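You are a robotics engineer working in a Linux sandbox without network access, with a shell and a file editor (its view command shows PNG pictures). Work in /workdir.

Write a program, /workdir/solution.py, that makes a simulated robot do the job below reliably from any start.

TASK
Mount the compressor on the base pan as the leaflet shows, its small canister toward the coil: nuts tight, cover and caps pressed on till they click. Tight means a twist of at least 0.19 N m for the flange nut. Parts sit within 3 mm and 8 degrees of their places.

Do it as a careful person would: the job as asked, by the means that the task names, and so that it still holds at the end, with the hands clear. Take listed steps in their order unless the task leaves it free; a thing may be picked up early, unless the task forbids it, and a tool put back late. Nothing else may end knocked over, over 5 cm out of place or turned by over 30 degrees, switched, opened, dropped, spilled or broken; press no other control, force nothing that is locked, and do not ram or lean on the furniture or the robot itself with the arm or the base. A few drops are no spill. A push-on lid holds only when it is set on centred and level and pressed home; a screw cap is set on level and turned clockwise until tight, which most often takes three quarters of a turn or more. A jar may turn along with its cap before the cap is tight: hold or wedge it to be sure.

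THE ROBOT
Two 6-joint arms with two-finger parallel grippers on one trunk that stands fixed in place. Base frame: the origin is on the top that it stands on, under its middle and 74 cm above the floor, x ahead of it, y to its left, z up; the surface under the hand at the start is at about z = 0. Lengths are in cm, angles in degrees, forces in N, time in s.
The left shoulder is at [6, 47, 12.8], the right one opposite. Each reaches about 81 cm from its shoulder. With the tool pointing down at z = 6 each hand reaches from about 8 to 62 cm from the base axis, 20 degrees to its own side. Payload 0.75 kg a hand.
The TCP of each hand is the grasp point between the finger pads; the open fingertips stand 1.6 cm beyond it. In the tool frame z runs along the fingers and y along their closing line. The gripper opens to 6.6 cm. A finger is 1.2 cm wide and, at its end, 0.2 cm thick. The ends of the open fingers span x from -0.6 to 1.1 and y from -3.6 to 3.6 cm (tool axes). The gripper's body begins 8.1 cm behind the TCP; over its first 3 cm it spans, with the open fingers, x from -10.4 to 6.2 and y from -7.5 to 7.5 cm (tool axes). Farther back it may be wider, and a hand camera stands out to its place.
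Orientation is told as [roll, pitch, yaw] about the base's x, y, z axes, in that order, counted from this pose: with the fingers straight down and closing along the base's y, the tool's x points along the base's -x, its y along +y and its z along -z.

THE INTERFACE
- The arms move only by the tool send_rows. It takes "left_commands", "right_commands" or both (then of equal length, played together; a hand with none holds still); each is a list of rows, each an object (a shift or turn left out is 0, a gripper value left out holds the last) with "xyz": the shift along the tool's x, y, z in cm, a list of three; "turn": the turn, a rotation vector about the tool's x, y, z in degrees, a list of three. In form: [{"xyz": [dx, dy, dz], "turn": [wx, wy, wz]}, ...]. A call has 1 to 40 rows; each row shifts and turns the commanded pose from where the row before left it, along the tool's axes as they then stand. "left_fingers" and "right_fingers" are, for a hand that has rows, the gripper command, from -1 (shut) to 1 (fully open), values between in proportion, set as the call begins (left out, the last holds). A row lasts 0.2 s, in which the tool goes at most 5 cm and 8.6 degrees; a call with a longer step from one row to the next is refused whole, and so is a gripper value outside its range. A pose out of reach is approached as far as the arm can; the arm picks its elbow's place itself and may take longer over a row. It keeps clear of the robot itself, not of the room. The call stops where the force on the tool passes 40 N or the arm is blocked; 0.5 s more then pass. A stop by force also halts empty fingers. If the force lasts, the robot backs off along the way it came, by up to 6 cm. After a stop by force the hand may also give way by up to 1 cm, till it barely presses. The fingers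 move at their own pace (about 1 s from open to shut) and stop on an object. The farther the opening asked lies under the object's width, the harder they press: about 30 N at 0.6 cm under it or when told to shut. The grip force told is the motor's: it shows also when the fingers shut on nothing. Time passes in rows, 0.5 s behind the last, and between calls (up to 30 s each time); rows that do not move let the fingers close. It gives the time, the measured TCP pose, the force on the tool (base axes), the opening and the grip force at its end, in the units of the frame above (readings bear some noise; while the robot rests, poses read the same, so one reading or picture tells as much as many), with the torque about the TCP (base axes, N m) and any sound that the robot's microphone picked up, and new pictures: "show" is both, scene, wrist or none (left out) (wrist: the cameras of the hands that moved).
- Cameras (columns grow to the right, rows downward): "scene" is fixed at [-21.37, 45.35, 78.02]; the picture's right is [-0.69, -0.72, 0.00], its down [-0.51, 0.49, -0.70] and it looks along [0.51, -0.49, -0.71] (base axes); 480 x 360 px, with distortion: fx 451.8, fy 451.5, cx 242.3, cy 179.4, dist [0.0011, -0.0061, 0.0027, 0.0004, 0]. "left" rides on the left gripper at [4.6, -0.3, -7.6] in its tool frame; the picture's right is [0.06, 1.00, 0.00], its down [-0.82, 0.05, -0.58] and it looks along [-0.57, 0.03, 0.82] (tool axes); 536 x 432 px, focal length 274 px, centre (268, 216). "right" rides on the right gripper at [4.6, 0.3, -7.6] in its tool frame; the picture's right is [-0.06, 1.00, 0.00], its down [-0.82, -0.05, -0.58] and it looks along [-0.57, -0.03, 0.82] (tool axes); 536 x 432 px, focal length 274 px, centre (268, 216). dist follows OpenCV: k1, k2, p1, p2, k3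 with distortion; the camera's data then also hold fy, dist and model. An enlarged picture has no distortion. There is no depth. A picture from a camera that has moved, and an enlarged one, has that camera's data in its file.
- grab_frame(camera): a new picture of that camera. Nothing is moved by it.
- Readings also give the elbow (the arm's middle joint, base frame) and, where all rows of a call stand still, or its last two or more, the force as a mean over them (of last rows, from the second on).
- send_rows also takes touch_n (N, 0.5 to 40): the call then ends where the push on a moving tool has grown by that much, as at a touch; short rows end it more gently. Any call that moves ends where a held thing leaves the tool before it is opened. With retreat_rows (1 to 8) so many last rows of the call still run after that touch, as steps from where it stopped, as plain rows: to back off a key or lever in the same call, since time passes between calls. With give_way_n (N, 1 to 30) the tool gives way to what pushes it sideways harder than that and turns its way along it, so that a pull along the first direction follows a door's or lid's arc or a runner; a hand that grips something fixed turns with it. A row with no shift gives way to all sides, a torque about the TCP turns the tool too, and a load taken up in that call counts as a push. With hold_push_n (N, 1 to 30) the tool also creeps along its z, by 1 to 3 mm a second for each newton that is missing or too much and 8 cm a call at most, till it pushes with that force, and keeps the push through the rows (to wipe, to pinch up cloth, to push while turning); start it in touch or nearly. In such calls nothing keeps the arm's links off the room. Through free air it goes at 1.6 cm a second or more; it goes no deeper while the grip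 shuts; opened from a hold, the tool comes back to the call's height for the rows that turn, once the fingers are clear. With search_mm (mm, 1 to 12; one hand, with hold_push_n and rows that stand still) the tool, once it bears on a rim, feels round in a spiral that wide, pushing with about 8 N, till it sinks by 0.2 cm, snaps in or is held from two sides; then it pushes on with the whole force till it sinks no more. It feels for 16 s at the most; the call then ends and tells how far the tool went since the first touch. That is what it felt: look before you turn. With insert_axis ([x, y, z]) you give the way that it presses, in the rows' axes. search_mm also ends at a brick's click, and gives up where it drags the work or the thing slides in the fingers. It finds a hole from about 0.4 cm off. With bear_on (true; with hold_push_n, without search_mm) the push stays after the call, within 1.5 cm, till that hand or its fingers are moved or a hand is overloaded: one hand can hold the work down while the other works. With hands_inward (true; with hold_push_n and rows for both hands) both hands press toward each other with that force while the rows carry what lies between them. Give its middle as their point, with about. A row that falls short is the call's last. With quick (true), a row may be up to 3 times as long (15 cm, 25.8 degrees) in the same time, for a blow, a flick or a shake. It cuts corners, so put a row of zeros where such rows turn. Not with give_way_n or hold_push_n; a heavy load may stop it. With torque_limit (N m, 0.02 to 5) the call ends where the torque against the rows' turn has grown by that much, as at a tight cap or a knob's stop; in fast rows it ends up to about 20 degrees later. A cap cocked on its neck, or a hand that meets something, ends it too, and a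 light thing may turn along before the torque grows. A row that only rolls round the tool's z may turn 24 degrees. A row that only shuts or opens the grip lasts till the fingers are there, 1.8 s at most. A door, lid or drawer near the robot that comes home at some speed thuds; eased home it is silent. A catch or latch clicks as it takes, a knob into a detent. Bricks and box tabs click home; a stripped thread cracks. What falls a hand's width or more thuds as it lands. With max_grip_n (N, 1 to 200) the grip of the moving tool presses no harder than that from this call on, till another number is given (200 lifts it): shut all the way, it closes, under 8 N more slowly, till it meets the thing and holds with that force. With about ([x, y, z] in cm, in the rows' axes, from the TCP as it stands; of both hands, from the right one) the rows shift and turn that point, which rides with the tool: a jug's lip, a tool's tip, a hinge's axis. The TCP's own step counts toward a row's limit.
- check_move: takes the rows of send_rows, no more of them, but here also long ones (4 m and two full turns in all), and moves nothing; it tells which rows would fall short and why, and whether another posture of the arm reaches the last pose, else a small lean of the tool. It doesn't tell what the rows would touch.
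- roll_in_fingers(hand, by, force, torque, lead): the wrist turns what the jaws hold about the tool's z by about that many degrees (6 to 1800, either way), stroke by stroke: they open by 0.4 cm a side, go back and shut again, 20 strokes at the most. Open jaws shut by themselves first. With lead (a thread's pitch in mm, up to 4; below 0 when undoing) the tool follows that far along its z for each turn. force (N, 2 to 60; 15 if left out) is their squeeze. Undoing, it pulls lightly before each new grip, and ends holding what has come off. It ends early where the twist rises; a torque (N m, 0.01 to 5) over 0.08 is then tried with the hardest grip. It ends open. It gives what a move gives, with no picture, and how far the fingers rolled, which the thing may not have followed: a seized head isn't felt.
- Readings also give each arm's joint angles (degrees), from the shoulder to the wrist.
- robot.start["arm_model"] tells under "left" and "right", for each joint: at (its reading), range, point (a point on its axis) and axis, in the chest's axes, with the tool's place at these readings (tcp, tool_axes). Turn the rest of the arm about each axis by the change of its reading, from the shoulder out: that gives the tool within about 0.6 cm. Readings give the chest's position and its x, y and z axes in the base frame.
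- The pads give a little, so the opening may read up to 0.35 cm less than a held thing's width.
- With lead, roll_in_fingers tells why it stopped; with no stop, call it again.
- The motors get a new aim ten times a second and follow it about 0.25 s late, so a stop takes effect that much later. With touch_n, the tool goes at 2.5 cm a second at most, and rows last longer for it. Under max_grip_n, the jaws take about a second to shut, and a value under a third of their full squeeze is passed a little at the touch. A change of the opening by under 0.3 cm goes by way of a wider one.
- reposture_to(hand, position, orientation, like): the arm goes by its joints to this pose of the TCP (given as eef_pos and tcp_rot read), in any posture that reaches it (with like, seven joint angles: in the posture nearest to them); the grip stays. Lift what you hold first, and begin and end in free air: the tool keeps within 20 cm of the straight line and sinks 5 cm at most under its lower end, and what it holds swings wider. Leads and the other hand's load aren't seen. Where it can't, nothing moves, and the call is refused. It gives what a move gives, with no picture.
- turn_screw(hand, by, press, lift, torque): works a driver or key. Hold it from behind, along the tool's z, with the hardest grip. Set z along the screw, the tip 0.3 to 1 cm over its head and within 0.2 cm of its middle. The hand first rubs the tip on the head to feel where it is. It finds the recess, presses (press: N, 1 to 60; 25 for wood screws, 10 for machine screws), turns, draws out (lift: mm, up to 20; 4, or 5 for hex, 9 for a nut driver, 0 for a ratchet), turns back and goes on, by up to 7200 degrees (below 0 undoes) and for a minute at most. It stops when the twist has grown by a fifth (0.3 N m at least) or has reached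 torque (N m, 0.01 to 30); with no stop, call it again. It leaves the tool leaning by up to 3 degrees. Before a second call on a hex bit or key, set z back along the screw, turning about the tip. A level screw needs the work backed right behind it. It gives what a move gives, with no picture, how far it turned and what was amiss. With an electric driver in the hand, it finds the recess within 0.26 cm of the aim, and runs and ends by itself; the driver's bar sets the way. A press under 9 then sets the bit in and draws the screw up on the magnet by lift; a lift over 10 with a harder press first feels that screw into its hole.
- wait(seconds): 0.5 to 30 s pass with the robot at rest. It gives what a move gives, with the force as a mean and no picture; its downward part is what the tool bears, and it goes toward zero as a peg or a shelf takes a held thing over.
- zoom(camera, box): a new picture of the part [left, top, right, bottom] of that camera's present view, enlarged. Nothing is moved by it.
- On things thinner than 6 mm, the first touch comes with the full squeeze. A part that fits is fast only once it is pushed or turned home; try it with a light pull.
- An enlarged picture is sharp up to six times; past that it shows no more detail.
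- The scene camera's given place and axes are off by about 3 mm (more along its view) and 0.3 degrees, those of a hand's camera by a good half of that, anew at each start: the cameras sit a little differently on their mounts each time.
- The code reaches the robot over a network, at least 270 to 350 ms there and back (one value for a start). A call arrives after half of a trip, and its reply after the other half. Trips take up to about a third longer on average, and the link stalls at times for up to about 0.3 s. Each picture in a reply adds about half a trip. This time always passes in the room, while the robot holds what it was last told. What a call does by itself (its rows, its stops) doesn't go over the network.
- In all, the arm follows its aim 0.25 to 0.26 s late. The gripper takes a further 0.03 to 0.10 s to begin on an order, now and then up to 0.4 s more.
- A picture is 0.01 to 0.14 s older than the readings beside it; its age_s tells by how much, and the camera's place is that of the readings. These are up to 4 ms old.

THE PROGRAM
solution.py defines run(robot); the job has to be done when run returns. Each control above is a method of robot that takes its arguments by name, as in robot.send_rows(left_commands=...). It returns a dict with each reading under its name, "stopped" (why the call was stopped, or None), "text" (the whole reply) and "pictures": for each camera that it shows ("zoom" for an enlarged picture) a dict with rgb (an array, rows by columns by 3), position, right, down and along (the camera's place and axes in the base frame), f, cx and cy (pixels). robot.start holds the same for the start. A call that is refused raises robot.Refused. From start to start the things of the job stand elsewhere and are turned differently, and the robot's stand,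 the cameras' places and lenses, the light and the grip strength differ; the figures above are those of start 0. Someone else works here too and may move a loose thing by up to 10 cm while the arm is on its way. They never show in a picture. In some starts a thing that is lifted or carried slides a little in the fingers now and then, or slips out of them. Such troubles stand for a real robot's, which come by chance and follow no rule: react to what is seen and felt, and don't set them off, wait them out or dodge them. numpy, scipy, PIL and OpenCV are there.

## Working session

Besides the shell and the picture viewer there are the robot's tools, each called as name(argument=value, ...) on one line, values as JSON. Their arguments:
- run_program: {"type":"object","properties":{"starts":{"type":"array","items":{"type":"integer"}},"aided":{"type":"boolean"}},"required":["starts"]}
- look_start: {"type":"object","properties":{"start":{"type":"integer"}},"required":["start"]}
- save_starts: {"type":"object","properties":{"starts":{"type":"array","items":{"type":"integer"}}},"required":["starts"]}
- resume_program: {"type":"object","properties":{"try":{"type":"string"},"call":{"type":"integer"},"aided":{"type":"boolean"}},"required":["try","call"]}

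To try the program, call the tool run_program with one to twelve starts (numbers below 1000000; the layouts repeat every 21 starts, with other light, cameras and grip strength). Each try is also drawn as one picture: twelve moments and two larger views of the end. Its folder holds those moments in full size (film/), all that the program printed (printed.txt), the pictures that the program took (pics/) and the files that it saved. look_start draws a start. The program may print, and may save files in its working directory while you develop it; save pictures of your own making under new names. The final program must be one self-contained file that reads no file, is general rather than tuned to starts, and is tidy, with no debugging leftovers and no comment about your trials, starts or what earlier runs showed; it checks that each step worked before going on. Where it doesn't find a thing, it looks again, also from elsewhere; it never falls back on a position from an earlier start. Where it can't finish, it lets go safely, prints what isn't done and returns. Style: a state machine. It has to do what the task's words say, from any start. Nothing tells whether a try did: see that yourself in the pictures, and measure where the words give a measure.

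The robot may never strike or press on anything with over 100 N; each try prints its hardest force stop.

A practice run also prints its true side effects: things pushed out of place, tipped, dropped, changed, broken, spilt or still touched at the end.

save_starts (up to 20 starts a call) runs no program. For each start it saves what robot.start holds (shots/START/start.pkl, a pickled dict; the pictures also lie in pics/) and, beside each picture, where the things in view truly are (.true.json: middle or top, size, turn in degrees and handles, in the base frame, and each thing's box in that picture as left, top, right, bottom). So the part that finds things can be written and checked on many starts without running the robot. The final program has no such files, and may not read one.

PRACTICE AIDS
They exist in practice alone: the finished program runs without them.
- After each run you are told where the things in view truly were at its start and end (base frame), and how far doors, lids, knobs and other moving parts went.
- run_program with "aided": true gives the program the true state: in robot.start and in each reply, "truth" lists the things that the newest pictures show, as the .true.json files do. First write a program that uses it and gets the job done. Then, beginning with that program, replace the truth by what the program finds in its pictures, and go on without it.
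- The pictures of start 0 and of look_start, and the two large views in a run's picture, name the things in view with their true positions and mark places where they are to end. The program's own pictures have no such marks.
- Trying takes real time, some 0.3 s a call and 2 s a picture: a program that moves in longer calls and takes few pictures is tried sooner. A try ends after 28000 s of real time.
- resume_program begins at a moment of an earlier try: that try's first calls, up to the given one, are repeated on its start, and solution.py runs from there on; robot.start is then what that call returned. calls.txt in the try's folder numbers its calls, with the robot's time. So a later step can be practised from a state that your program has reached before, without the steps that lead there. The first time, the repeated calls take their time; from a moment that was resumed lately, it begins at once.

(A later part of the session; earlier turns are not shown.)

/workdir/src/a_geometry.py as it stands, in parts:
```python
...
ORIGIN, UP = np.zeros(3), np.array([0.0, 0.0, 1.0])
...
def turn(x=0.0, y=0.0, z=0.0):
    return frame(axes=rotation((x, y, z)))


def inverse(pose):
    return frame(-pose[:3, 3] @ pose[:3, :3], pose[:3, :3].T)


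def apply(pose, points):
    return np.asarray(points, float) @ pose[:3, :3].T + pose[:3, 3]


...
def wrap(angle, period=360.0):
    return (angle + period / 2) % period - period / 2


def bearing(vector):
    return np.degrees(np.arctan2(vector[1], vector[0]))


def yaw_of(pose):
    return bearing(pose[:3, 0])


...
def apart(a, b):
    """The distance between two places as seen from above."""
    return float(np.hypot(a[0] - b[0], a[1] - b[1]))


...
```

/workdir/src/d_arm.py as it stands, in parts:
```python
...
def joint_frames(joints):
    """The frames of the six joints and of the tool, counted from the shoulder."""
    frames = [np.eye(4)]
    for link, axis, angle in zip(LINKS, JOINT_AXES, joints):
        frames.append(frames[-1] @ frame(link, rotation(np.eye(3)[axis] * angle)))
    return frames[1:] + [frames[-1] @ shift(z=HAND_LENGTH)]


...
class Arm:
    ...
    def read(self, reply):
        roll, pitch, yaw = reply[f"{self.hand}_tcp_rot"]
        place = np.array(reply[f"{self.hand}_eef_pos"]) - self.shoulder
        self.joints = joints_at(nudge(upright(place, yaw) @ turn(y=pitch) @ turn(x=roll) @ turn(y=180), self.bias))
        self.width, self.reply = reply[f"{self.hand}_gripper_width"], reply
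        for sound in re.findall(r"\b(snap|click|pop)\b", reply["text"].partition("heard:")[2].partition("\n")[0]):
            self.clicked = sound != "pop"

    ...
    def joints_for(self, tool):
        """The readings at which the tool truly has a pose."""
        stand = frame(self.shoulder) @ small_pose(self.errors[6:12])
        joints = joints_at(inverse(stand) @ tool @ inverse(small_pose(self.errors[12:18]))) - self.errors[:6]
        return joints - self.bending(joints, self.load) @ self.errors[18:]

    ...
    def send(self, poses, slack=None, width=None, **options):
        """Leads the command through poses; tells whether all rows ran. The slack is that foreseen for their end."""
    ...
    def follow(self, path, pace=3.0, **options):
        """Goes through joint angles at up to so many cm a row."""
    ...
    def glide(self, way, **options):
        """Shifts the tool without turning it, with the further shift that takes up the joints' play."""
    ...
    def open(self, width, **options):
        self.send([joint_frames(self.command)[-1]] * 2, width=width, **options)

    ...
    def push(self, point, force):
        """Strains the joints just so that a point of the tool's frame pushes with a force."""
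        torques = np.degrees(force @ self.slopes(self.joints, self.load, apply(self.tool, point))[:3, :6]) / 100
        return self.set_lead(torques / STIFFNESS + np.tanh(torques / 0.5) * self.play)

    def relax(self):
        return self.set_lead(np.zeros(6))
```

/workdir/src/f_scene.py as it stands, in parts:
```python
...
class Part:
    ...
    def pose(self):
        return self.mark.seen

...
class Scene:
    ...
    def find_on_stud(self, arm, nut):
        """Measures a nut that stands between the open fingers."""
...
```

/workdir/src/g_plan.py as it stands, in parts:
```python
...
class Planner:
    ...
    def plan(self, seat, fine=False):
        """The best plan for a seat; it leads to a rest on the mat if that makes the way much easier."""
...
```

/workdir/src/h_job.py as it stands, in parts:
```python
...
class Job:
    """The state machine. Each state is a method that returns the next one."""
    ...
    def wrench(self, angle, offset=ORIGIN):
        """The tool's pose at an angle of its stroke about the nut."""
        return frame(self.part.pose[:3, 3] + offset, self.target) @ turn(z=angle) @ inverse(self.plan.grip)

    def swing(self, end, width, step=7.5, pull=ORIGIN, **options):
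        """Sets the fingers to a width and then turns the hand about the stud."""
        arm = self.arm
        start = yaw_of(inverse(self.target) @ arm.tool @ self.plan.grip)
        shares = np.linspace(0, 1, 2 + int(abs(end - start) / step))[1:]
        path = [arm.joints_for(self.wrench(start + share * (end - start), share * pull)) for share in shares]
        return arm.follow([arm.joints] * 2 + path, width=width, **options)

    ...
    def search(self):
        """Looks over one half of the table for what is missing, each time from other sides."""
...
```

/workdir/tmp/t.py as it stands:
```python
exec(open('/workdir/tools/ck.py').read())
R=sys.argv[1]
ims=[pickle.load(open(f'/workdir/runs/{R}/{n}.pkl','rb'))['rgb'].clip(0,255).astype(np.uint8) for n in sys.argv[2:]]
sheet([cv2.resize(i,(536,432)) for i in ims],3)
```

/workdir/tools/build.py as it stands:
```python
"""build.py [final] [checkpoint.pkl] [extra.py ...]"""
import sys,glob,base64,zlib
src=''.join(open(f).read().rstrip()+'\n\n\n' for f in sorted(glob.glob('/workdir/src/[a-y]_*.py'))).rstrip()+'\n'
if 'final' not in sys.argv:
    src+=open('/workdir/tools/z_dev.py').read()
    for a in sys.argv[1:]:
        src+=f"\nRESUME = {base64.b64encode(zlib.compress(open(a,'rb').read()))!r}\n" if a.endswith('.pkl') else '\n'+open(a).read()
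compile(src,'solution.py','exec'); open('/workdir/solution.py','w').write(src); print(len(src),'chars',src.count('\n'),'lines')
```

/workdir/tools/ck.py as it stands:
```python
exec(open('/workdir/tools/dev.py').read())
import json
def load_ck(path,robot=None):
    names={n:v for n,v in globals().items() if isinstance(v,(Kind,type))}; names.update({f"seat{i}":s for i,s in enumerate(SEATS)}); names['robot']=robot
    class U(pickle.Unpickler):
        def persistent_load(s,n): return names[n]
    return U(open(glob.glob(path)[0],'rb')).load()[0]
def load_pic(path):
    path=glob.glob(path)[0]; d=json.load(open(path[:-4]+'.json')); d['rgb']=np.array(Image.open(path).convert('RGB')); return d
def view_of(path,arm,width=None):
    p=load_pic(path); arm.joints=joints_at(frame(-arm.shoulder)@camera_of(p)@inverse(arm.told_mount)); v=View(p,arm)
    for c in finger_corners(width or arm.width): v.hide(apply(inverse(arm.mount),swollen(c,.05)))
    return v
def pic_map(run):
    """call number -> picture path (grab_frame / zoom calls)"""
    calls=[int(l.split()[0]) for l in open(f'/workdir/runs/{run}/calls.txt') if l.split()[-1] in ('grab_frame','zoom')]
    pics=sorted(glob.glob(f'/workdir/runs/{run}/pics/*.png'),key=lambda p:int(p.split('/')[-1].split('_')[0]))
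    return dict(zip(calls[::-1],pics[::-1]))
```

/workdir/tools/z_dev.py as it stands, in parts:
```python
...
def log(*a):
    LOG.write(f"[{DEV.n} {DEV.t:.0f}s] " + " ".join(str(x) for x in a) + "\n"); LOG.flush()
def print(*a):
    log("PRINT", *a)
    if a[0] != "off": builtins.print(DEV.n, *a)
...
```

```bash
cd /workdir; W=200 tools/lg 045_start13; python3 tmp/t.py 045_start13 up uptip side sidetip sidehandle bore
```

```text
[530] STATE tighten flange nut left w1.19
[538] fit nut driver q0.49 s1.00 at[32.88 -38.54 -0.01] yaw-0.0 tilt0.2 truth[33.0, -39.0, 9.3] yaw-90.0 tilt0 err[-0.14 0.47 -0.36]
[543] fit nut driver q0.48 s1.00 at[33.01 -38.53 -0.02] yaw0.0 tilt0.2 truth[33.0, -39.0, 9.3] yaw-90.0 tilt0 err[-0.02 0.48 -0.37]
[556] lower 10 miss [-0. -0.01 0.03] lead [0.14 0.4 0.7 -0.13 -0.33 0.39]
[559] w 2.91
[563] [32.95 -38.45 13.95] 2.94 [1.0, -0.5, -19.6] [{'name': 'nut driver', 'centre': [32.9, -39.0, 9.3], 'size': [3.0, 3.0, 17.2], 'yaw': -90.0, 'tilt': 1, 'foot_top_z': [0.6, 17.9]}]
[565] [32.95 -38.42 14.67] 2.93 [2.2, 1.0, -20.5] [{'name': 'nut driver', 'centre': [33.0, -39.0, 9.3], 'size': [3.0, 3.0, 17.2], 'yaw': -90.0, 'tilt': 0, 'foot_top_z': [0.7, 17.9]}]
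[567] [32.89 -38.48 15.53] 2.94 [4.5, 0.4, -20.9] [{'name': 'nut driver', 'centre': [33.0, -39.0, 9.3], 'size': [3.0, 3.0, 17.2], 'yaw': -90.0, 'tilt': 0, 'foot_top_z': [0.7, 18.0]}]
[569] [32.82 -38.51 16.47] 2.97 [3.8, 1.1, -21.2] [{'name': 'nut driver', 'centre': [33.0, -39.0, 9.4], 'size': [3.0, 3.0, 17.2], 'yaw': -90.0, 'tilt': 0, 'foot_top_z': [0.8, 18.0]}]
[571] [32.75 -38.5 17.42] 2.94 [1.5, 0.8, -20.3] [{'name': 'nut driver', 'centre': [33.0, -39.0, 9.4], 'size': [3.0, 3.0, 17.2], 'yaw': -89.0, 'tilt': 0, 'foot_top_z': [0.8, 18.0]}]
[573] [32.71 -38.55 18.39] 2.94 [2.5, 0.6, -20.7] [{'name': 'nut driver', 'centre': [33.0, -39.0, 9.5], 'size': [3.0, 3.0, 17.2], 'yaw': -89.0, 'tilt': 0, 'foot_top_z': [0.9, 18.1]}]
[574] !! ['stopped in row 4 (right hand): the held thing left the tool; the commanded pose is now the measured one']
[575] [32.95 -38.43 20.67] 0.0 [-0.6, 0.0, -0.8] [{'name': 'nut driver', 'centre': [33.0, -39.0, 9.5], 'size': [3.0, 3.0, 17.2], 'yaw': -89.0, 'tilt': 0, 'foot_top_z': [0.9, 18.1]}]
[577] [32.9 -38.46 21.61] 0.0 [-0.3, -1.6, -4.5] [{'name': 'nut driver', 'centre': [33.0, -39.0, 9.5], 'size': [3.0, 3.0, 17.2], 'yaw': -89.0, 'tilt': 0, 'foot_top_z': [0.9, 18.1]}]
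[581] [{'name': 'compressor', 'centre': [27.4, 1.0, 8.7], 'size': [12.6, 13.1, 12.8], 'yaw': -85.0, 'tilt': 0, 'foot_top_z': [2.3, 15.1]}, {'name': 'rubber grommet', 'centre': [22.1, 0.6, 1.5], 'size'
[589] [{'name': 'compressor', 'centre': [27.4, 1.0, 8.7], 'size': [12.6, 13.1, 12.8], 'yaw': -85.0, 'tilt': 0, 'foot_top_z': [2.3, 15.1]}, {'name': 'rubber grommet', 'centre': [22.1, 0.6, 1.5], 'size'
[593] [{'name': 'compressor', 'centre': [27.4, 1.0, 8.7], 'size': [12.6, 13.1, 12.8], 'yaw': -85.0, 'tilt': 0, 'foot_top_z': [2.3, 15.1]}, {'name': 'rubber grommet', 'centre': [22.1, 0.6, 1.5], 'size'
```

View /workdir/tmp/m.png

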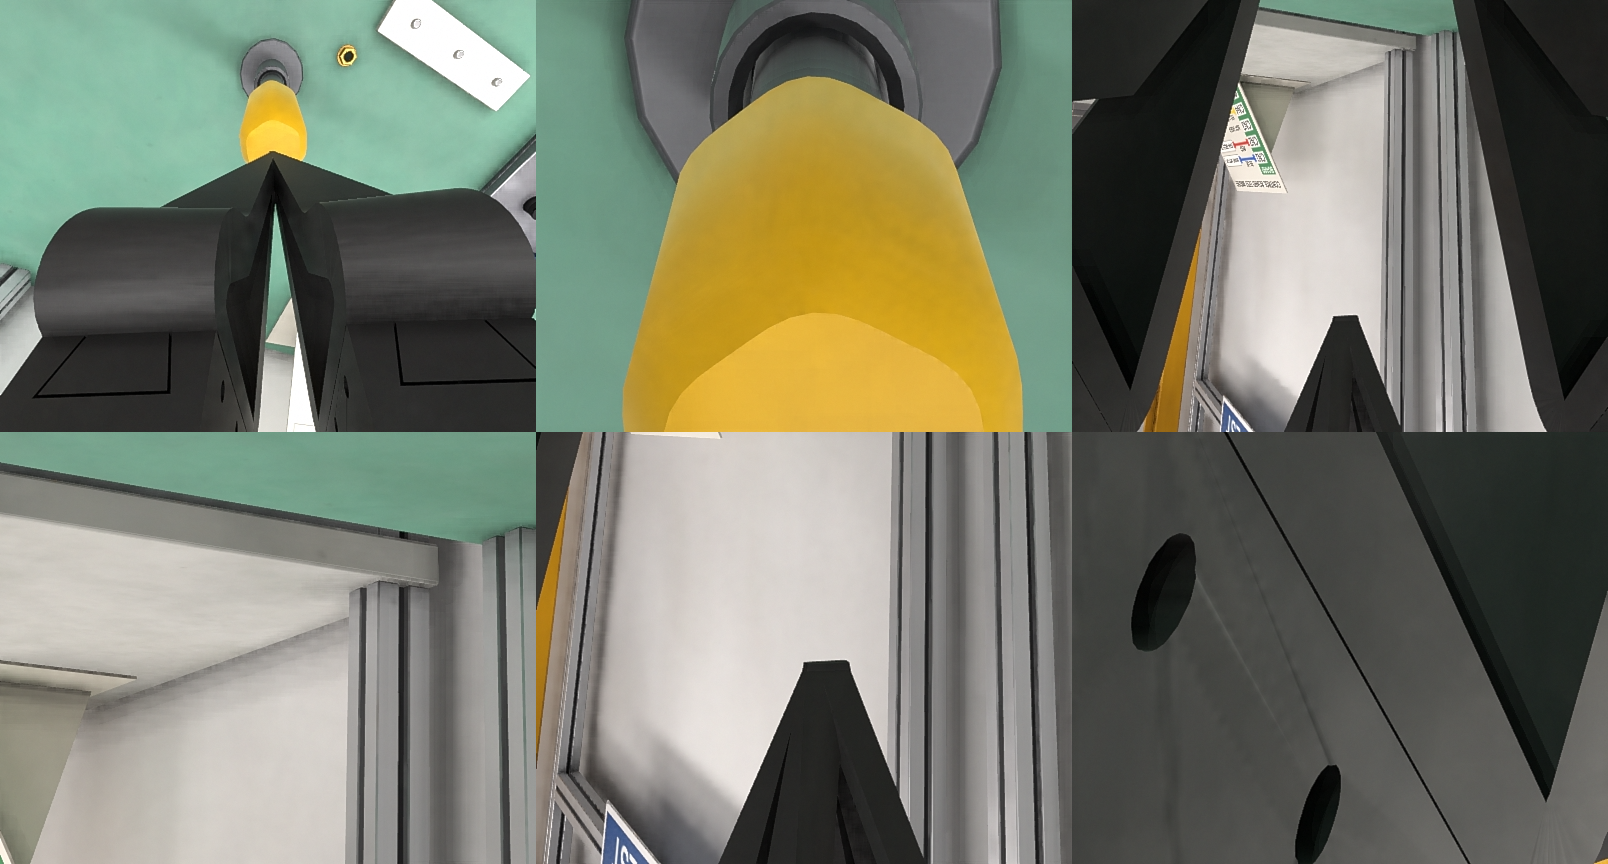

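```bash
cd /workdir && cat > exp/twist.py <<'EOF'
def tighten(self):
    arm, nut, point = self.arm, self.part, self.plan.grip[:3, 3]
    def truth():
        c = [t for t in DEV.truth if "nut" in t["name"] and "driver" not in t["name"]]
        t = min(c, key=lambda t: apart(t["centre"], nut.pose[:3, 3]), default=None); p = [t for t in DEV.truth if "pan" in t["name"]]
        return (t and (t["yaw"], t["centre"])), (p and p[0]["yaw"])
    def angle(): return yaw_of(inverse(self.target) @ arm.tool @ self.plan.grip)
    def go(end, step, dz, **o):
        path = [arm.joints_for(self.wrench(a, dz * UP)) for a in np.linspace(angle(), end, 2 + int(abs(end - angle()) / step))[1:]]
        return arm.follow(path, **o)
    def spin(by, step, **o):
        P = joint_frames(arm.command)[-1]; g = self.plan.grip
        return arm.send([P @ g @ turn(z=a) @ inverse(g) for a in np.linspace(0, by, 1 + int(round(abs(by) / step)))[1:]], **o)
    arm.open(2.4); arm.relax(); self.swing(0, 2.4); self.scene.find_on_stud(arm, nut)
    for dz, force, by, step, limit in CONFIGS:
        flat = wrap(yaw_of(nut.pose) - bearing(self.wrench(0)[:3, 1]) + 90 - 5, 60) + 5
        go(flat + 8, 7, dz); go(flat + 2, 2, dz); free = arm.reply[arm.hand + "_torque"][2]
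        for _ in range(2):
            e = nut.pose[:3, 3] + dz * UP - apply(arm.tool, point)
            if np.linalg.norm(e) > 0.12: arm.glide(0.8 * e)
        e = apply(arm.tool, point) - nut.pose[:3, 3]
        arm.open(0); arm.lead = arm.slack; w0 = arm.width
        if force: arm.push(point, -force * UP)
        spin(-by, step, torque_limit=limit); r = arm.reply; e2 = apply(arm.tool, point) - nut.pose[:3, 3]; a = angle() - flat
        arm.open(2.4); arm.relax(); self.scene.find_on_stud(arm, nut)
        log("RES", dz, force, by, step, limit, "FIRED" if r["stopped"] else "-", f"a{a:.0f} free{free} T{r[arm.hand + '_torque']} Fz{r[arm.hand + '_force'][2]} w{w0}>{r[arm.hand + '_gripper_width']} e{e} z{e2[2]:.2f} yaw{yaw_of(nut.pose) % 60:.1f}", truth())
    return None
Job.tighten = tighten
CONFIGS = [(0, 0, 16, 1.5, .10), (0, 0, 16, 1.5, .14), (0, 0, 16, 1.5, .17), (0, 0, 16, 1.5, .2), (0, 0, 12, 1.5, .5),
           (-.2, 0, 16, 1.5, .17), (-.2, 0, 16, 1.5, .2), (-.2, 0, 16, 1.5, .23), (-.2, 0, 12, 1.5, .5),
           (-.2, 10, 16, 1.5, .2), (-.2, 10, 16, 1.5, .24), (-.2, 10, 12, 1.5, .5), (-.2, 20, 16, 1.5, .2), (-.2, 20, 16, 1.5, .24), (-.2, 20, 16, 1.5, .28), (-.2, 20, 12, 1.5, .5)]
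EOF
python3 tools/build.py runs/042_start13/ck_0530_tighten.pkl exp/twist.py
```

```text
406754 chars 1941 lines
```

resume_program(try="042_start13", call=530, aided=true)

```text
start 13: the program ran to its end; ended at 1419 s after 153 calls; force stops 0; side effects: none; picture: runs/046_start13/film.png
truly, at the start (base frame, cm): compressor middle [28.6, 26.6, 6.4], turned 28.0 degrees; rubber grommet middle [15.3, -15.2, 0.8], turned 157.0 degrees; rubber grommet middle [16.6, -36.2, 0.8], turned 105.0 degrees; rubber grommet middle [13.8, -10.5, 0.8], turned -170.0 degrees; overload protector middle [46.8, 27.6, 0.7], turned -65.0 degrees; flange nut middle [36.8, -20.8, 0.5], turned 138.0 degrees; flange nut middle [46.2, -10.4, 0.5], turned -67.0 degrees; terminal cover middle [47.6, 43.5, 1.2], turned 28.0 degrees; red pipe cap middle [50.4, 29.4, 0.8], turned -33.0 degrees; blue pipe cap middle [31.4, 46.2, 0.8], turned 156.0 degrees; base pan middle [31.0, 0.0, 3.9], turned -90.0 degrees; leaflet middle [62.6, 0.5, 13.3], turned -81.0 degrees; nut driver middle [33.0, -39.0, 9.3], turned -90.0 degrees
truly, at the end (base frame, cm): compressor middle [26.8, 2.0, 8.7], turned -85.0 degrees; rubber grommet middle [21.4, 1.6, 1.5], turned -64.0 degrees; rubber grommet middle [29.7, 7.4, 1.5], turned -47.0 degrees; overload protector middle [46.8, 27.6, 0.7], turned -65.0 degrees; flange nut middle [29.7, 7.4, 3.1], turned 177.0 degrees; flange nut middle [28.5, -33.6, 0.5], turned -35.0 degrees; flange nut middle [46.2, -10.4, 0.5], turned -67.0 degrees; terminal cover middle [47.6, 43.5, 1.2], turned 28.0 degrees; red pipe cap middle [50.4, 29.4, 0.8], turned -33.0 degrees; blue pipe cap middle [31.4, 46.2, 0.8], turned 156.0 degrees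; base pan middle [29.2, 2.3, 3.9], turned -85.0 degrees; nut driver middle [33.0, -39.0, 9.3], turned -90.0 degrees; leaflet middle [62.6, 0.5, 13.3], turned -81.0 degrees
```

```bash
cd /workdir; W=220 tools/lg 046_start13 | grep "RES\|Error\|line"
```

```text
[545] RES 0 0 16 1.5 0.1 FIRED a-3 free0.06 T[0.09, 0.01, -0.04] Fz0.8 w1.25>1.26 e[-0.03 0.03 -0.06] z0.06 yaw33.7 ((-179.0, [30.3, 6.3, 3.1]), -85.0)
[554] RES 0 0 16 1.5 0.14 - a-13 free0.07 T[-0.01, -0.02, 0.27] Fz0.1 w1.3>1.34 e[-0.02 0.02 -0.04] z-0.08 yaw31.8 ((-179.0, [30.3, 6.4, 3.1]), -85.0)
[562] RES 0 0 16 1.5 0.17 - a-13 free0.07 T[-0.05, -0.11, 0.27] Fz-0.1 w1.24>1.32 e[0.1 -0.06 0.03] z0.06 yaw31.9 ((180.0, [30.3, 6.4, 3.1]), -85.0)
[572] RES 0 0 16 1.5 0.2 - a-13 free0.03 T[-0.01, -0.07, 0.25] Fz0.8 w1.24>1.32 e[0.14 -0.03 0.04] z0.05 yaw29.6 ((179.0, [30.3, 6.4, 3.1]), -85.0)
[581] RES 0 0 12 1.5 0.5 - a-9 free0.09 T[0.02, -0.13, 0.24] Fz0.3 w1.22>1.33 e[0.02 0.07 0.03] z0.09 yaw28.6 ((180.0, [29.9, 6.8, 3.1]), -85.0)
[590] RES -0.2 0 16 1.5 0.17 - a-13 free0.06 T[0.03, -0.09, 0.23] Fz-0.4 w1.24>1.3 e[-0.02 -0.1 -0.18] z-0.00 yaw28.7 ((179.0, [29.8, 7.0, 3.1]), -85.0)
[599] RES -0.2 0 16 1.5 0.2 - a-13 free0.06 T[-0.01, -0.03, 0.29] Fz0.1 w1.25>1.29 e[0. 0.09 -0.19] z-0.01 yaw29.5 ((178.0, [29.6, 7.3, 3.1]), -85.0)
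[607] RES -0.2 0 16 1.5 0.23 - a-13 free0.12 T[-0.04, -0.06, 0.23] Fz1.9 w1.23>1.33 e[0.03 -0.07 -0.19] z-0.01 yaw27.6 ((178.0, [29.7, 7.3, 3.1]), -85.0)
[615] RES -0.2 0 12 1.5 0.5 - a-9 free0.12 T[-0.06, 0.03, 0.25] Fz1.4 w1.25>1.3 e[-0.05 -0.09 -0.2 ] z-0.06 yaw29.7 ((177.0, [29.7, 7.3, 3.1]), -85.0)
[624] RES -0.2 10 16 1.5 0.2 FIRED a-5 free0.07 T[0.13, 0.08, -0.07] Fz1.7 w1.27>1.25 e[0.06 -0.08 -0.16] z-0.08 yaw29.3 ((178.0, [29.7, 7.3, 3.1]), -85.0)
[633] RES -0.2 10 16 1.5 0.24 - a-13 free0.06 T[-0.18, -0.14, 0.32] Fz14.3 w1.27>1.31 e[-0.09 -0.07 -0.19] z-0.07 yaw30.2 ((177.0, [29.7, 7.3, 3.1]), -85.0)
[642] RES -0.2 10 12 1.5 0.5 - a-9 free0.07 T[-0.18, -0.16, 0.38] Fz14.4 w1.28>1.28 e[0.01 -0.1 -0.25] z-0.10 yaw29.4 ((177.0, [29.7, 7.3, 3.1]), -85.0)
[651] RES -0.2 20 16 1.5 0.2 FIRED a-4 free0.12 T[0.12, 0.16, -0.1] Fz3.8 w1.29>1.28 e[-0.04 -0.02 -0.19] z-0.10 yaw28.3 ((177.0, [29.7, 7.3, 3.1]), -85.0)
[662] RES -0.2 20 16 1.5 0.24 - a-13 free0.09 T[-0.36, -0.23, 0.35] Fz20.1 w1.22>1.33 e[-0.09 0.03 -0.18] z-0.14 yaw28.5 ((177.0, [29.7, 7.3, 3.1]), -85.0)
[672] RES -0.2 20 16 1.5 0.28 - a-13 free0.12 T[-0.38, -0.27, 0.33] Fz20.0 w1.29>1.32 e[-0.03 -0.05 -0.25] z-0.13 yaw27.8 ((177.0, [29.7, 7.4, 3.1]), -85.0)
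[683] RES -0.2 20 12 1.5 0.5 - a-8 free0.08 T[-0.35, -0.27, 0.39] Fz19.1 w1.25>1.28 e[0.12 0.03 -0.17] z-0.08 yaw26.7 ((177.0, [29.7, 7.4, 3.1]), -85.0)
```

```bash
cd /workdir && cat > tmp/t2.py <<'EOF'
import re,glob
for d in sorted(glob.glob('runs/042_*')):
    L=open(d+'/log.txt').read().split('\n'); g=sorted(float(x) for x in re.findall(r' w1\.[23]\d g([\d.]+)',open(d+'/moves.txt').read()))
    if not g: continue
    state=None; y0=None; seq=[]; out=''
    for l in L:
        if ' STATE ' in l:
            prev,state=state,l.split()[3]
            if state=='choose' and prev=='tighten': out+=f"  start{y0} tight{seq} total{(y0-seq[-1])%360}"; seq=[]
        m=re.search(r'fit flange nut.*truth\[([^\]]*)\] yaw(\S+)',l)
        if m:
            if state=='check': y0=int(float(m[2]))
            if state=='tighten': seq.append(int(float(m[2])))
    print(d[9:],g[len(g)//2],out)
EOF
python3 tmp/t2.py | sort -k2 -n | sed 's/, /,/g'
```

```text
start13 19.9   start-180 tight[-179,-179,-179,-179,-179,-180] total0  start34 tight[21,21,21,20,19,19,18,18,18,17] total17  start7 tight[-8,-8,-8,-8,-8,-8] total15
start17 21.0   start125 tight[120,120,120,120,120,119] total6  start35 tight[10,10,10,10,10,10] total25  start-1 tight[-20,-20,-20,-21,-21,-20] total19
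start19 25.0   start-15 tight[-20,-20,-20,-21,-21,-21] total6  start155 tight[146,145,145,144,144,144] total11  start-105 tight[-130,-130,-130,-130,-130,-130] total25
start15 26.0   start-55 tight[-63,-63,-63,-64,-64,-64] total9  start-131 tight[-137,-138,-138,-139,-139,-139] total8  start-2 tight[-13,-13,-13,-13,-13,-13] total11
start10 27.0   start115 tight[106,105,105,105,105,104] total11  start27 tight[11,11,11,11,11,10] total17  start-5 tight[-15,-15,-15,-15,-15,-15] total10
start0 30.0   start70 tight[66,64,64,63,63,63] total7  start-160 tight[171,169,169,168,167,167,166] total34  start-54 tight[-81,-82,-82,-82,-82,-83] total29
start5 31.9   start60 tight[52,50,50,49,49,48] total12  start33 tight[15,7,7,7,7,7,7] total26  start51 tight[-1,-1,-1,-2,-2,-2] total53
start11 33.0   start75 tight[66,64] total11
start16 33.0   start-65 tight[-112,-114,-114,-114,-114,-115] total50  start-149 tight[-165,-166,-166,-166,-166,-166] total17  start-131 tight[-148,-149,-149,-150,-150,-150] total19
start8 33.0   start75 tight[59,56,56,55] total20  start-86 tight[-117,-117,-117,-118,-118,-118] total32  start110 tight[79,78,78,78,78,77] total33
```

```bash
cd /workdir && cat > tmp/t2.py <<'EOF'
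import re,glob,numpy as np
np.set_printoptions(suppress=True,precision=2)
vec=lambda s:np.array(s.replace(',',' ').split(),float)
for d in sorted(glob.glob('runs/042_*')):
    L=open(d+'/log.txt').read().split('\n'); M=open(d+'/moves.txt').read().split('\n'); sw=[]
    for l in M:
        if l[:1].isdigit(): n=int(l.split()[0]); w=re.search(r' w([\d.-]+)',l)[1]
        m=re.search(r'swing (\S+) at (\S+) e \[(.*)\]',l)
        if m: sw.append((n,w,vec(m[3])))
    F=[(i,re.search(r'fit flange nut q(\S+).* at\[([^\]]*)\].*truth\[([^\]]*)\]',l)) for i,l in enumerate(L)]; F=[(i,m) for i,m in F if m]
    for i,l in enumerate(L):
        if ' STATE run_down' in l: plan=' '.join(l.split()[6:7]+l.split()[9:11])
        if 'missed the nut' in l:
            n=int(l[1:].split()[0]); k=max(j for j,s in enumerate(sw) if s[0]<=n)
            b=[m for j,m in F if j<i][-1]; a=[m for j,m in F if j>i][0]
            print(d[14:],n,plan,'z',vec(a[3])[2],'true moved',vec(a[3])-vec(b[3]),'fit',vec(a[2])-vec(b[2]),'prev',sw[k-2][1],sw[k-2][2],'back',sw[k-1][2])
EOF
python3 tmp/t2.py | sed -E 's/ +/ /g; s/\[ /[/g'
```

```text
0 646 left stroke90 lean-30 z 3.2 true moved [0.2 0.5 -0.2] fit [0.14 0.49 0.02] prev 1.22 [-0.12 0.13 0. ] back [0.13 -0.14 -0.07]
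0 662 left stroke90 lean-30 z 3.2 true moved [0.3 0.5 0. ] fit [0.43 0.64 -0.11] prev 0.0 [-0.69 -0.41 0.03] back [0.12 0.02 0.15]
0 705 left stroke90 lean-30 z 3.1 true moved [0.1 -0.3 0. ] fit [0.06 -0.34 0.03] prev 2.37 [-0.03 -0.08 0.17] back [-0.07 0.09 -0.1 ]
0 737 left stroke90 lean-30 z 3.1 true moved [1.2 -0.9 0. ] fit [0.8 -1.02 0.37] prev 1.08 [0.22 -0.07 0.07] back [-0.25 0.16 -0.12]
0 756 left stroke90 lean-30 z 3.1 true moved [0.3 0.4 0. ] fit [0.81 0.62 -0.23] prev 0.0 [-0.01 0.07 0.13] back [0.12 -0.01 0.06]
10 359 left stroke40 lean-30 z 3.8 true moved [0.1 -0.1 0. ] fit [0.06 -0.16 0. ] prev 2.77 [-0.08 0.04 -0.09] back [-0.06 -0.15 0.06]
10 454 left stroke40 lean-30 z 3.4 true moved [0.1 -0.2 -0.1] fit [-0.03 -0.01 0.09] prev 1.19 [0.1 0.07 -0.02] back [-0.15 -0.22 -0.09]
10 552 left stroke40 lean-30 z 3.1 true moved [0.1 -0.2 0. ] fit [0.11 -0.48 -0.18] prev 1.2 [-0.33 -0.46 0.35] back [0.15 0.5 -0.33]
10 570 left stroke40 lean-30 z 3.1 true moved [0.3 -0.3 0. ] fit [0.23 -0.41 -0.43] prev 0.0 [0.37 -0.42 0.46] back [-0.23 0.04 0.06]
13 472 left stroke60 lean20 z 3.1 true moved [0.1 0.3 0. ] fit [0.06 0.42 -0.28] prev 1.24 [-0.58 -0.36 -0.02] back [0.41 0.08 -0.02]
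13 1034 right stroke50 lean-30 z 3.1 true moved [0. 0.1 0. ] fit [-0.02 -0.14 -0.29] prev 1.39 [0.14 0.06 -0.03] back [-0.05 0. 0.09]
16 618 left stroke90 lean29 z 3.2 true moved [-0.1 0.2 -0.2] fit [-0.1 0.15 -0.18] prev 1.56 [-0.04 0.12 -0.33] back [0.51 -0.25 0.65]
17 655 right stroke90 lean-30 z 3.3 true moved [0.1 0.2 -0.1] fit [0.1 0.29 -0.11] prev 1.22 [-0.08 0. -0.02] back [0.1 -0.01 -0.06]
17 702 right stroke90 lean-30 z 3.1 true moved [0. 0. -0.1] fit [0.32 -0.2 0.1 ] prev 1.36 [-0.17 -0.11 -0.18] back [0.2 0.1 0.15]
19 448 left stroke60 lean20 z 3.1 true moved [0. 0.3 0. ] fit [0.05 0.28 0.03] prev 1.27 [-0.45 -0.41 -0.09] back [0.35 0.15 0.04]
5 606 right stroke90 lean-30 z 3.1 true moved [0.1 0.2 0. ] fit [0.14 0.55 -0.45] prev 1.21 [-0.26 0.2 -0.14] back [0.07 -0.07 -0.12]
8 607 left stroke90 lean-30 z 3.4 true moved [0. 0. 0.1] fit [0.04 0.13 -0.01] prev 1.2 [0.08 -0.14 -0.03] back [-0.02 0.08 0.05]
8 626 left stroke90 lean-30 z 3.3 true moved [0. 0.1 -0.1] fit [0.19 0.3 -0.17] prev 1.18 [-0.09 0.44 -0.14] back [0.14 -0.4 0.17]
8 671 left stroke90 lean-30 z 3.1 true moved [0.3 0.6 0. ] fit [0.22 0.73 0.07] prev 1.33 [-0.11 0.02 -0.07] back [0.11 -0.06 0.14]
```

```bash
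cd /workdir && cat > tmp/t2.py <<'EOF'
import re,glob,numpy as np,collections
np.set_printoptions(suppress=True,precision=2)
vec=lambda s:np.array(s.replace(',',' ').split(),float)
rows=[]
for d in sorted(glob.glob('runs/042_*')):
    L=open(d+'/log.txt').read().split('\n'); G=collections.defaultdict(list); Wd=collections.defaultdict(list); st=None; rng=[]
    for l in L:
        if ' STATE ' in l:
            st=l.split()[3]; n=int(l[1:].split()[0])
            if st=='run_down': plan=' '.join(l.split()[10:11]+l.split()[6:7]+l.split()[9:10]+l.split()[12:13])
            rng.append((n,plan if st=='run_down' else None))
        m=re.search(r'fit flange nut q(\S+).* err\[([^\]]*)\]',l)
        if m and st=='run_down' and float(m[1])>.4: G[plan].append(vec(m[2])[2])
    for l in open(d+'/moves.txt'):
        if 'torque_limit' in l:
            n=int(l.split()[0]); p=[p for k,p in rng if k<n][-1]
            if p: Wd[p].append(float(re.search(r' w([\d.-]+)',l)[1]))
    for p,v in G.items():
        w=np.array(Wd[p]); rows.append(f"{p} s{d[14:]} zerr {np.mean(v):.2f} sd {np.std(v):.2f} n{len(w)} w{np.percentile(w,25):.2f} miss{(w<1).sum()} flange{(w>1.47).sum()}")
print('\n'.join(sorted(rows)))
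EOF
python3 tmp/t2.py
```

```text
lean-20 right stroke60 seat5 s15 zerr 0.07 sd 0.04 n37 w1.21 miss0 flange0
lean-20 right stroke60 seat6 s15 zerr 0.10 sd 0.06 n38 w1.20 miss0 flange0
lean-30 left stroke40 seat4 s10 zerr 0.28 sd 0.07 n52 w1.20 miss4 flange0
lean-30 left stroke50 seat4 s11 zerr 0.16 sd 0.02 n38 w1.19 miss0 flange0
lean-30 left stroke90 seat5 s0 zerr -0.03 sd 0.11 n35 w1.21 miss4 flange0
lean-30 left stroke90 seat5 s13 zerr 0.04 sd 0.04 n50 w1.25 miss0 flange0
lean-30 left stroke90 seat5 s17 zerr 0.08 sd 0.00 n5 w1.36 miss0 flange0
lean-30 left stroke90 seat5 s8 zerr 0.09 sd 0.12 n30 w1.20 miss3 flange0
lean-30 right stroke50 seat6 s13 zerr 0.11 sd 0.03 n39 w1.22 miss1 flange0
lean-30 right stroke90 seat5 s17 zerr -0.05 sd 0.06 n28 w1.21 miss2 flange0
lean-30 right stroke90 seat5 s5 zerr 0.02 sd 0.07 n25 w1.20 miss0 flange0
lean20 left stroke60 seat4 s0 zerr -0.07 sd 0.06 n37 w1.20 miss0 flange0
lean20 left stroke60 seat4 s10 zerr -0.06 sd 0.00 n5 w1.36 miss0 flange0
lean20 left stroke60 seat4 s13 zerr -0.13 sd 0.08 n54 w1.22 miss1 flange0
lean20 left stroke60 seat4 s15 zerr 0.06 sd 0.06 n55 w1.21 miss0 flange0
lean20 left stroke60 seat4 s16 zerr -0.14 sd 0.02 n38 w1.19 miss0 flange0
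lean20 left stroke60 seat4 s17 zerr -0.15 sd 0.03 n55 w1.23 miss0 flange0
lean20 left stroke60 seat4 s19 zerr 0.09 sd 0.05 n39 w1.21 miss1 flange0
lean20 left stroke60 seat4 s5 zerr -0.05 sd 0.02 n37 w1.20 miss0 flange0
lean20 left stroke60 seat4 s8 zerr -0.14 sd 0.02 n38 w1.20 miss0 flange0
lean20 right stroke60 seat6 s0 zerr 0.02 sd 0.01 n37 w1.21 miss0 flange0
lean20 right stroke60 seat6 s10 zerr -0.11 sd 0.01 n37 w1.21 miss0 flange0
lean20 right stroke60 seat6 s13 zerr -0.16 sd 0.00 n15 w1.33 miss0 flange0
lean20 right stroke60 seat6 s16 zerr -0.22 sd 0.01 n38 w1.20 miss0 flange0
lean20 right stroke60 seat6 s19 zerr -0.16 sd 0.02 n40 w1.21 miss0 flange0
lean20 right stroke60 seat6 s8 zerr -0.13 sd 0.01 n37 w1.20 miss0 flange0
lean29 left stroke90 seat5 s16 zerr -0.10 sd 0.03 n29 w1.21 miss1 flange2
lean29 right stroke40 seat6 s5 zerr -0.24 sd 0.02 n55 w1.21 miss0 flange0
lean29 right stroke90 seat5 s19 zerr -0.23 sd 0.02 n25 w1.22 miss0 flange0
lean29 right stroke90 seat5 s5 zerr -0.30 sd 0.00 n1 w1.35 miss0 flange0
lean36 right stroke120 seat5 s10 zerr -0.16 sd 0.06 n19 w1.21 miss0 flange1
lean36 right stroke40 seat6 s17 zerr -0.20 sd 0.03 n75 w1.24 miss0 flange0
lean36 right stroke90 seat5 s0 zerr -0.09 sd 0.00 n1 w1.40 miss0 flange0
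```

```bash
cd /workdir && cat > tmp/t2.py <<'EOF'
import re,glob,numpy as np,collections
vec=lambda s:np.array(s.replace(',',' ').split(),float)
rows=collections.defaultdict(list)
for d in sorted(glob.glob('runs/042_*')):
    L=open(d+'/log.txt').read().split('\n'); mv={int(l.split()[0]):l for l in open(d+'/moves.txt') if l[:1].isdigit()}; st=None
    for l in L:
        if ' STATE ' in l:
            st=l.split()[3]+l.split()[4]
            if st=='graspflange': lean=int(re.search(r'lean(\S+)',l)[1])
        if st=='graspflange':
            m=re.search(r' err\[([^\]]*)\]',l)
            if m: ze=vec(m[1])[2]
            m=re.search(r'lower \d+ miss \[([^\]]*)\]',l)
            if m:
                n=int(l[1:].split()[0]); rows[lean].append(f"{ze:.2f}/{-vec(m[1])[2]:.2f}/{re.search(r' w([\d.-]+)',mv[n+1])[1]}")
for k in sorted(rows): print(k,*rows[k])
EOF
python3 tmp/t2.py
```

```text
-20 0.00/-0.14/1.55 0.11/-0.03/1.22 0.02/0.04/1.22 0.05/0.04/1.22
-10 -0.00/-0.19/1.54
0 0.00/0.03/1.24
10 -0.00/-0.02/1.24 0.00/-0.04/1.23
20 -0.02/-0.05/1.2 -0.02/0.05/1.22 -0.18/-0.14/1.56 -0.12/-0.02/1.59 -0.13/-0.00/1.23 -0.10/-0.10/1.2 -0.09/-0.06/1.2 0.01/-0.00/1.21 -0.14/-0.17/1.23 -0.06/0.00/1.17 -0.06/-0.01/1.23 0.01/0.02/1.23 -0.02/-0.09/1.24 0.02/-0.04/1.21 -0.02/-0.11/1.21 -0.09/-0.12/1.21 -0.20/-0.21/1.23 0.01/0.03/1.2 -0.04/-0.12/1.18 -0.07/-0.08/1.21 -0.14/0.03/1.24 -0.09/-0.15/1.25 -0.01/0.03/1.23 -0.01/-0.04/1.23 0.02/-0.05/1.21 -0.12/0.04/1.21 -0.11/0.03/1.24
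29 -0.10/0.05/1.59 -0.02/-0.10/1.21 -0.04/0.00/1.2 -0.15/-0.19/1.2
36 -0.04/-0.07/1.21
```

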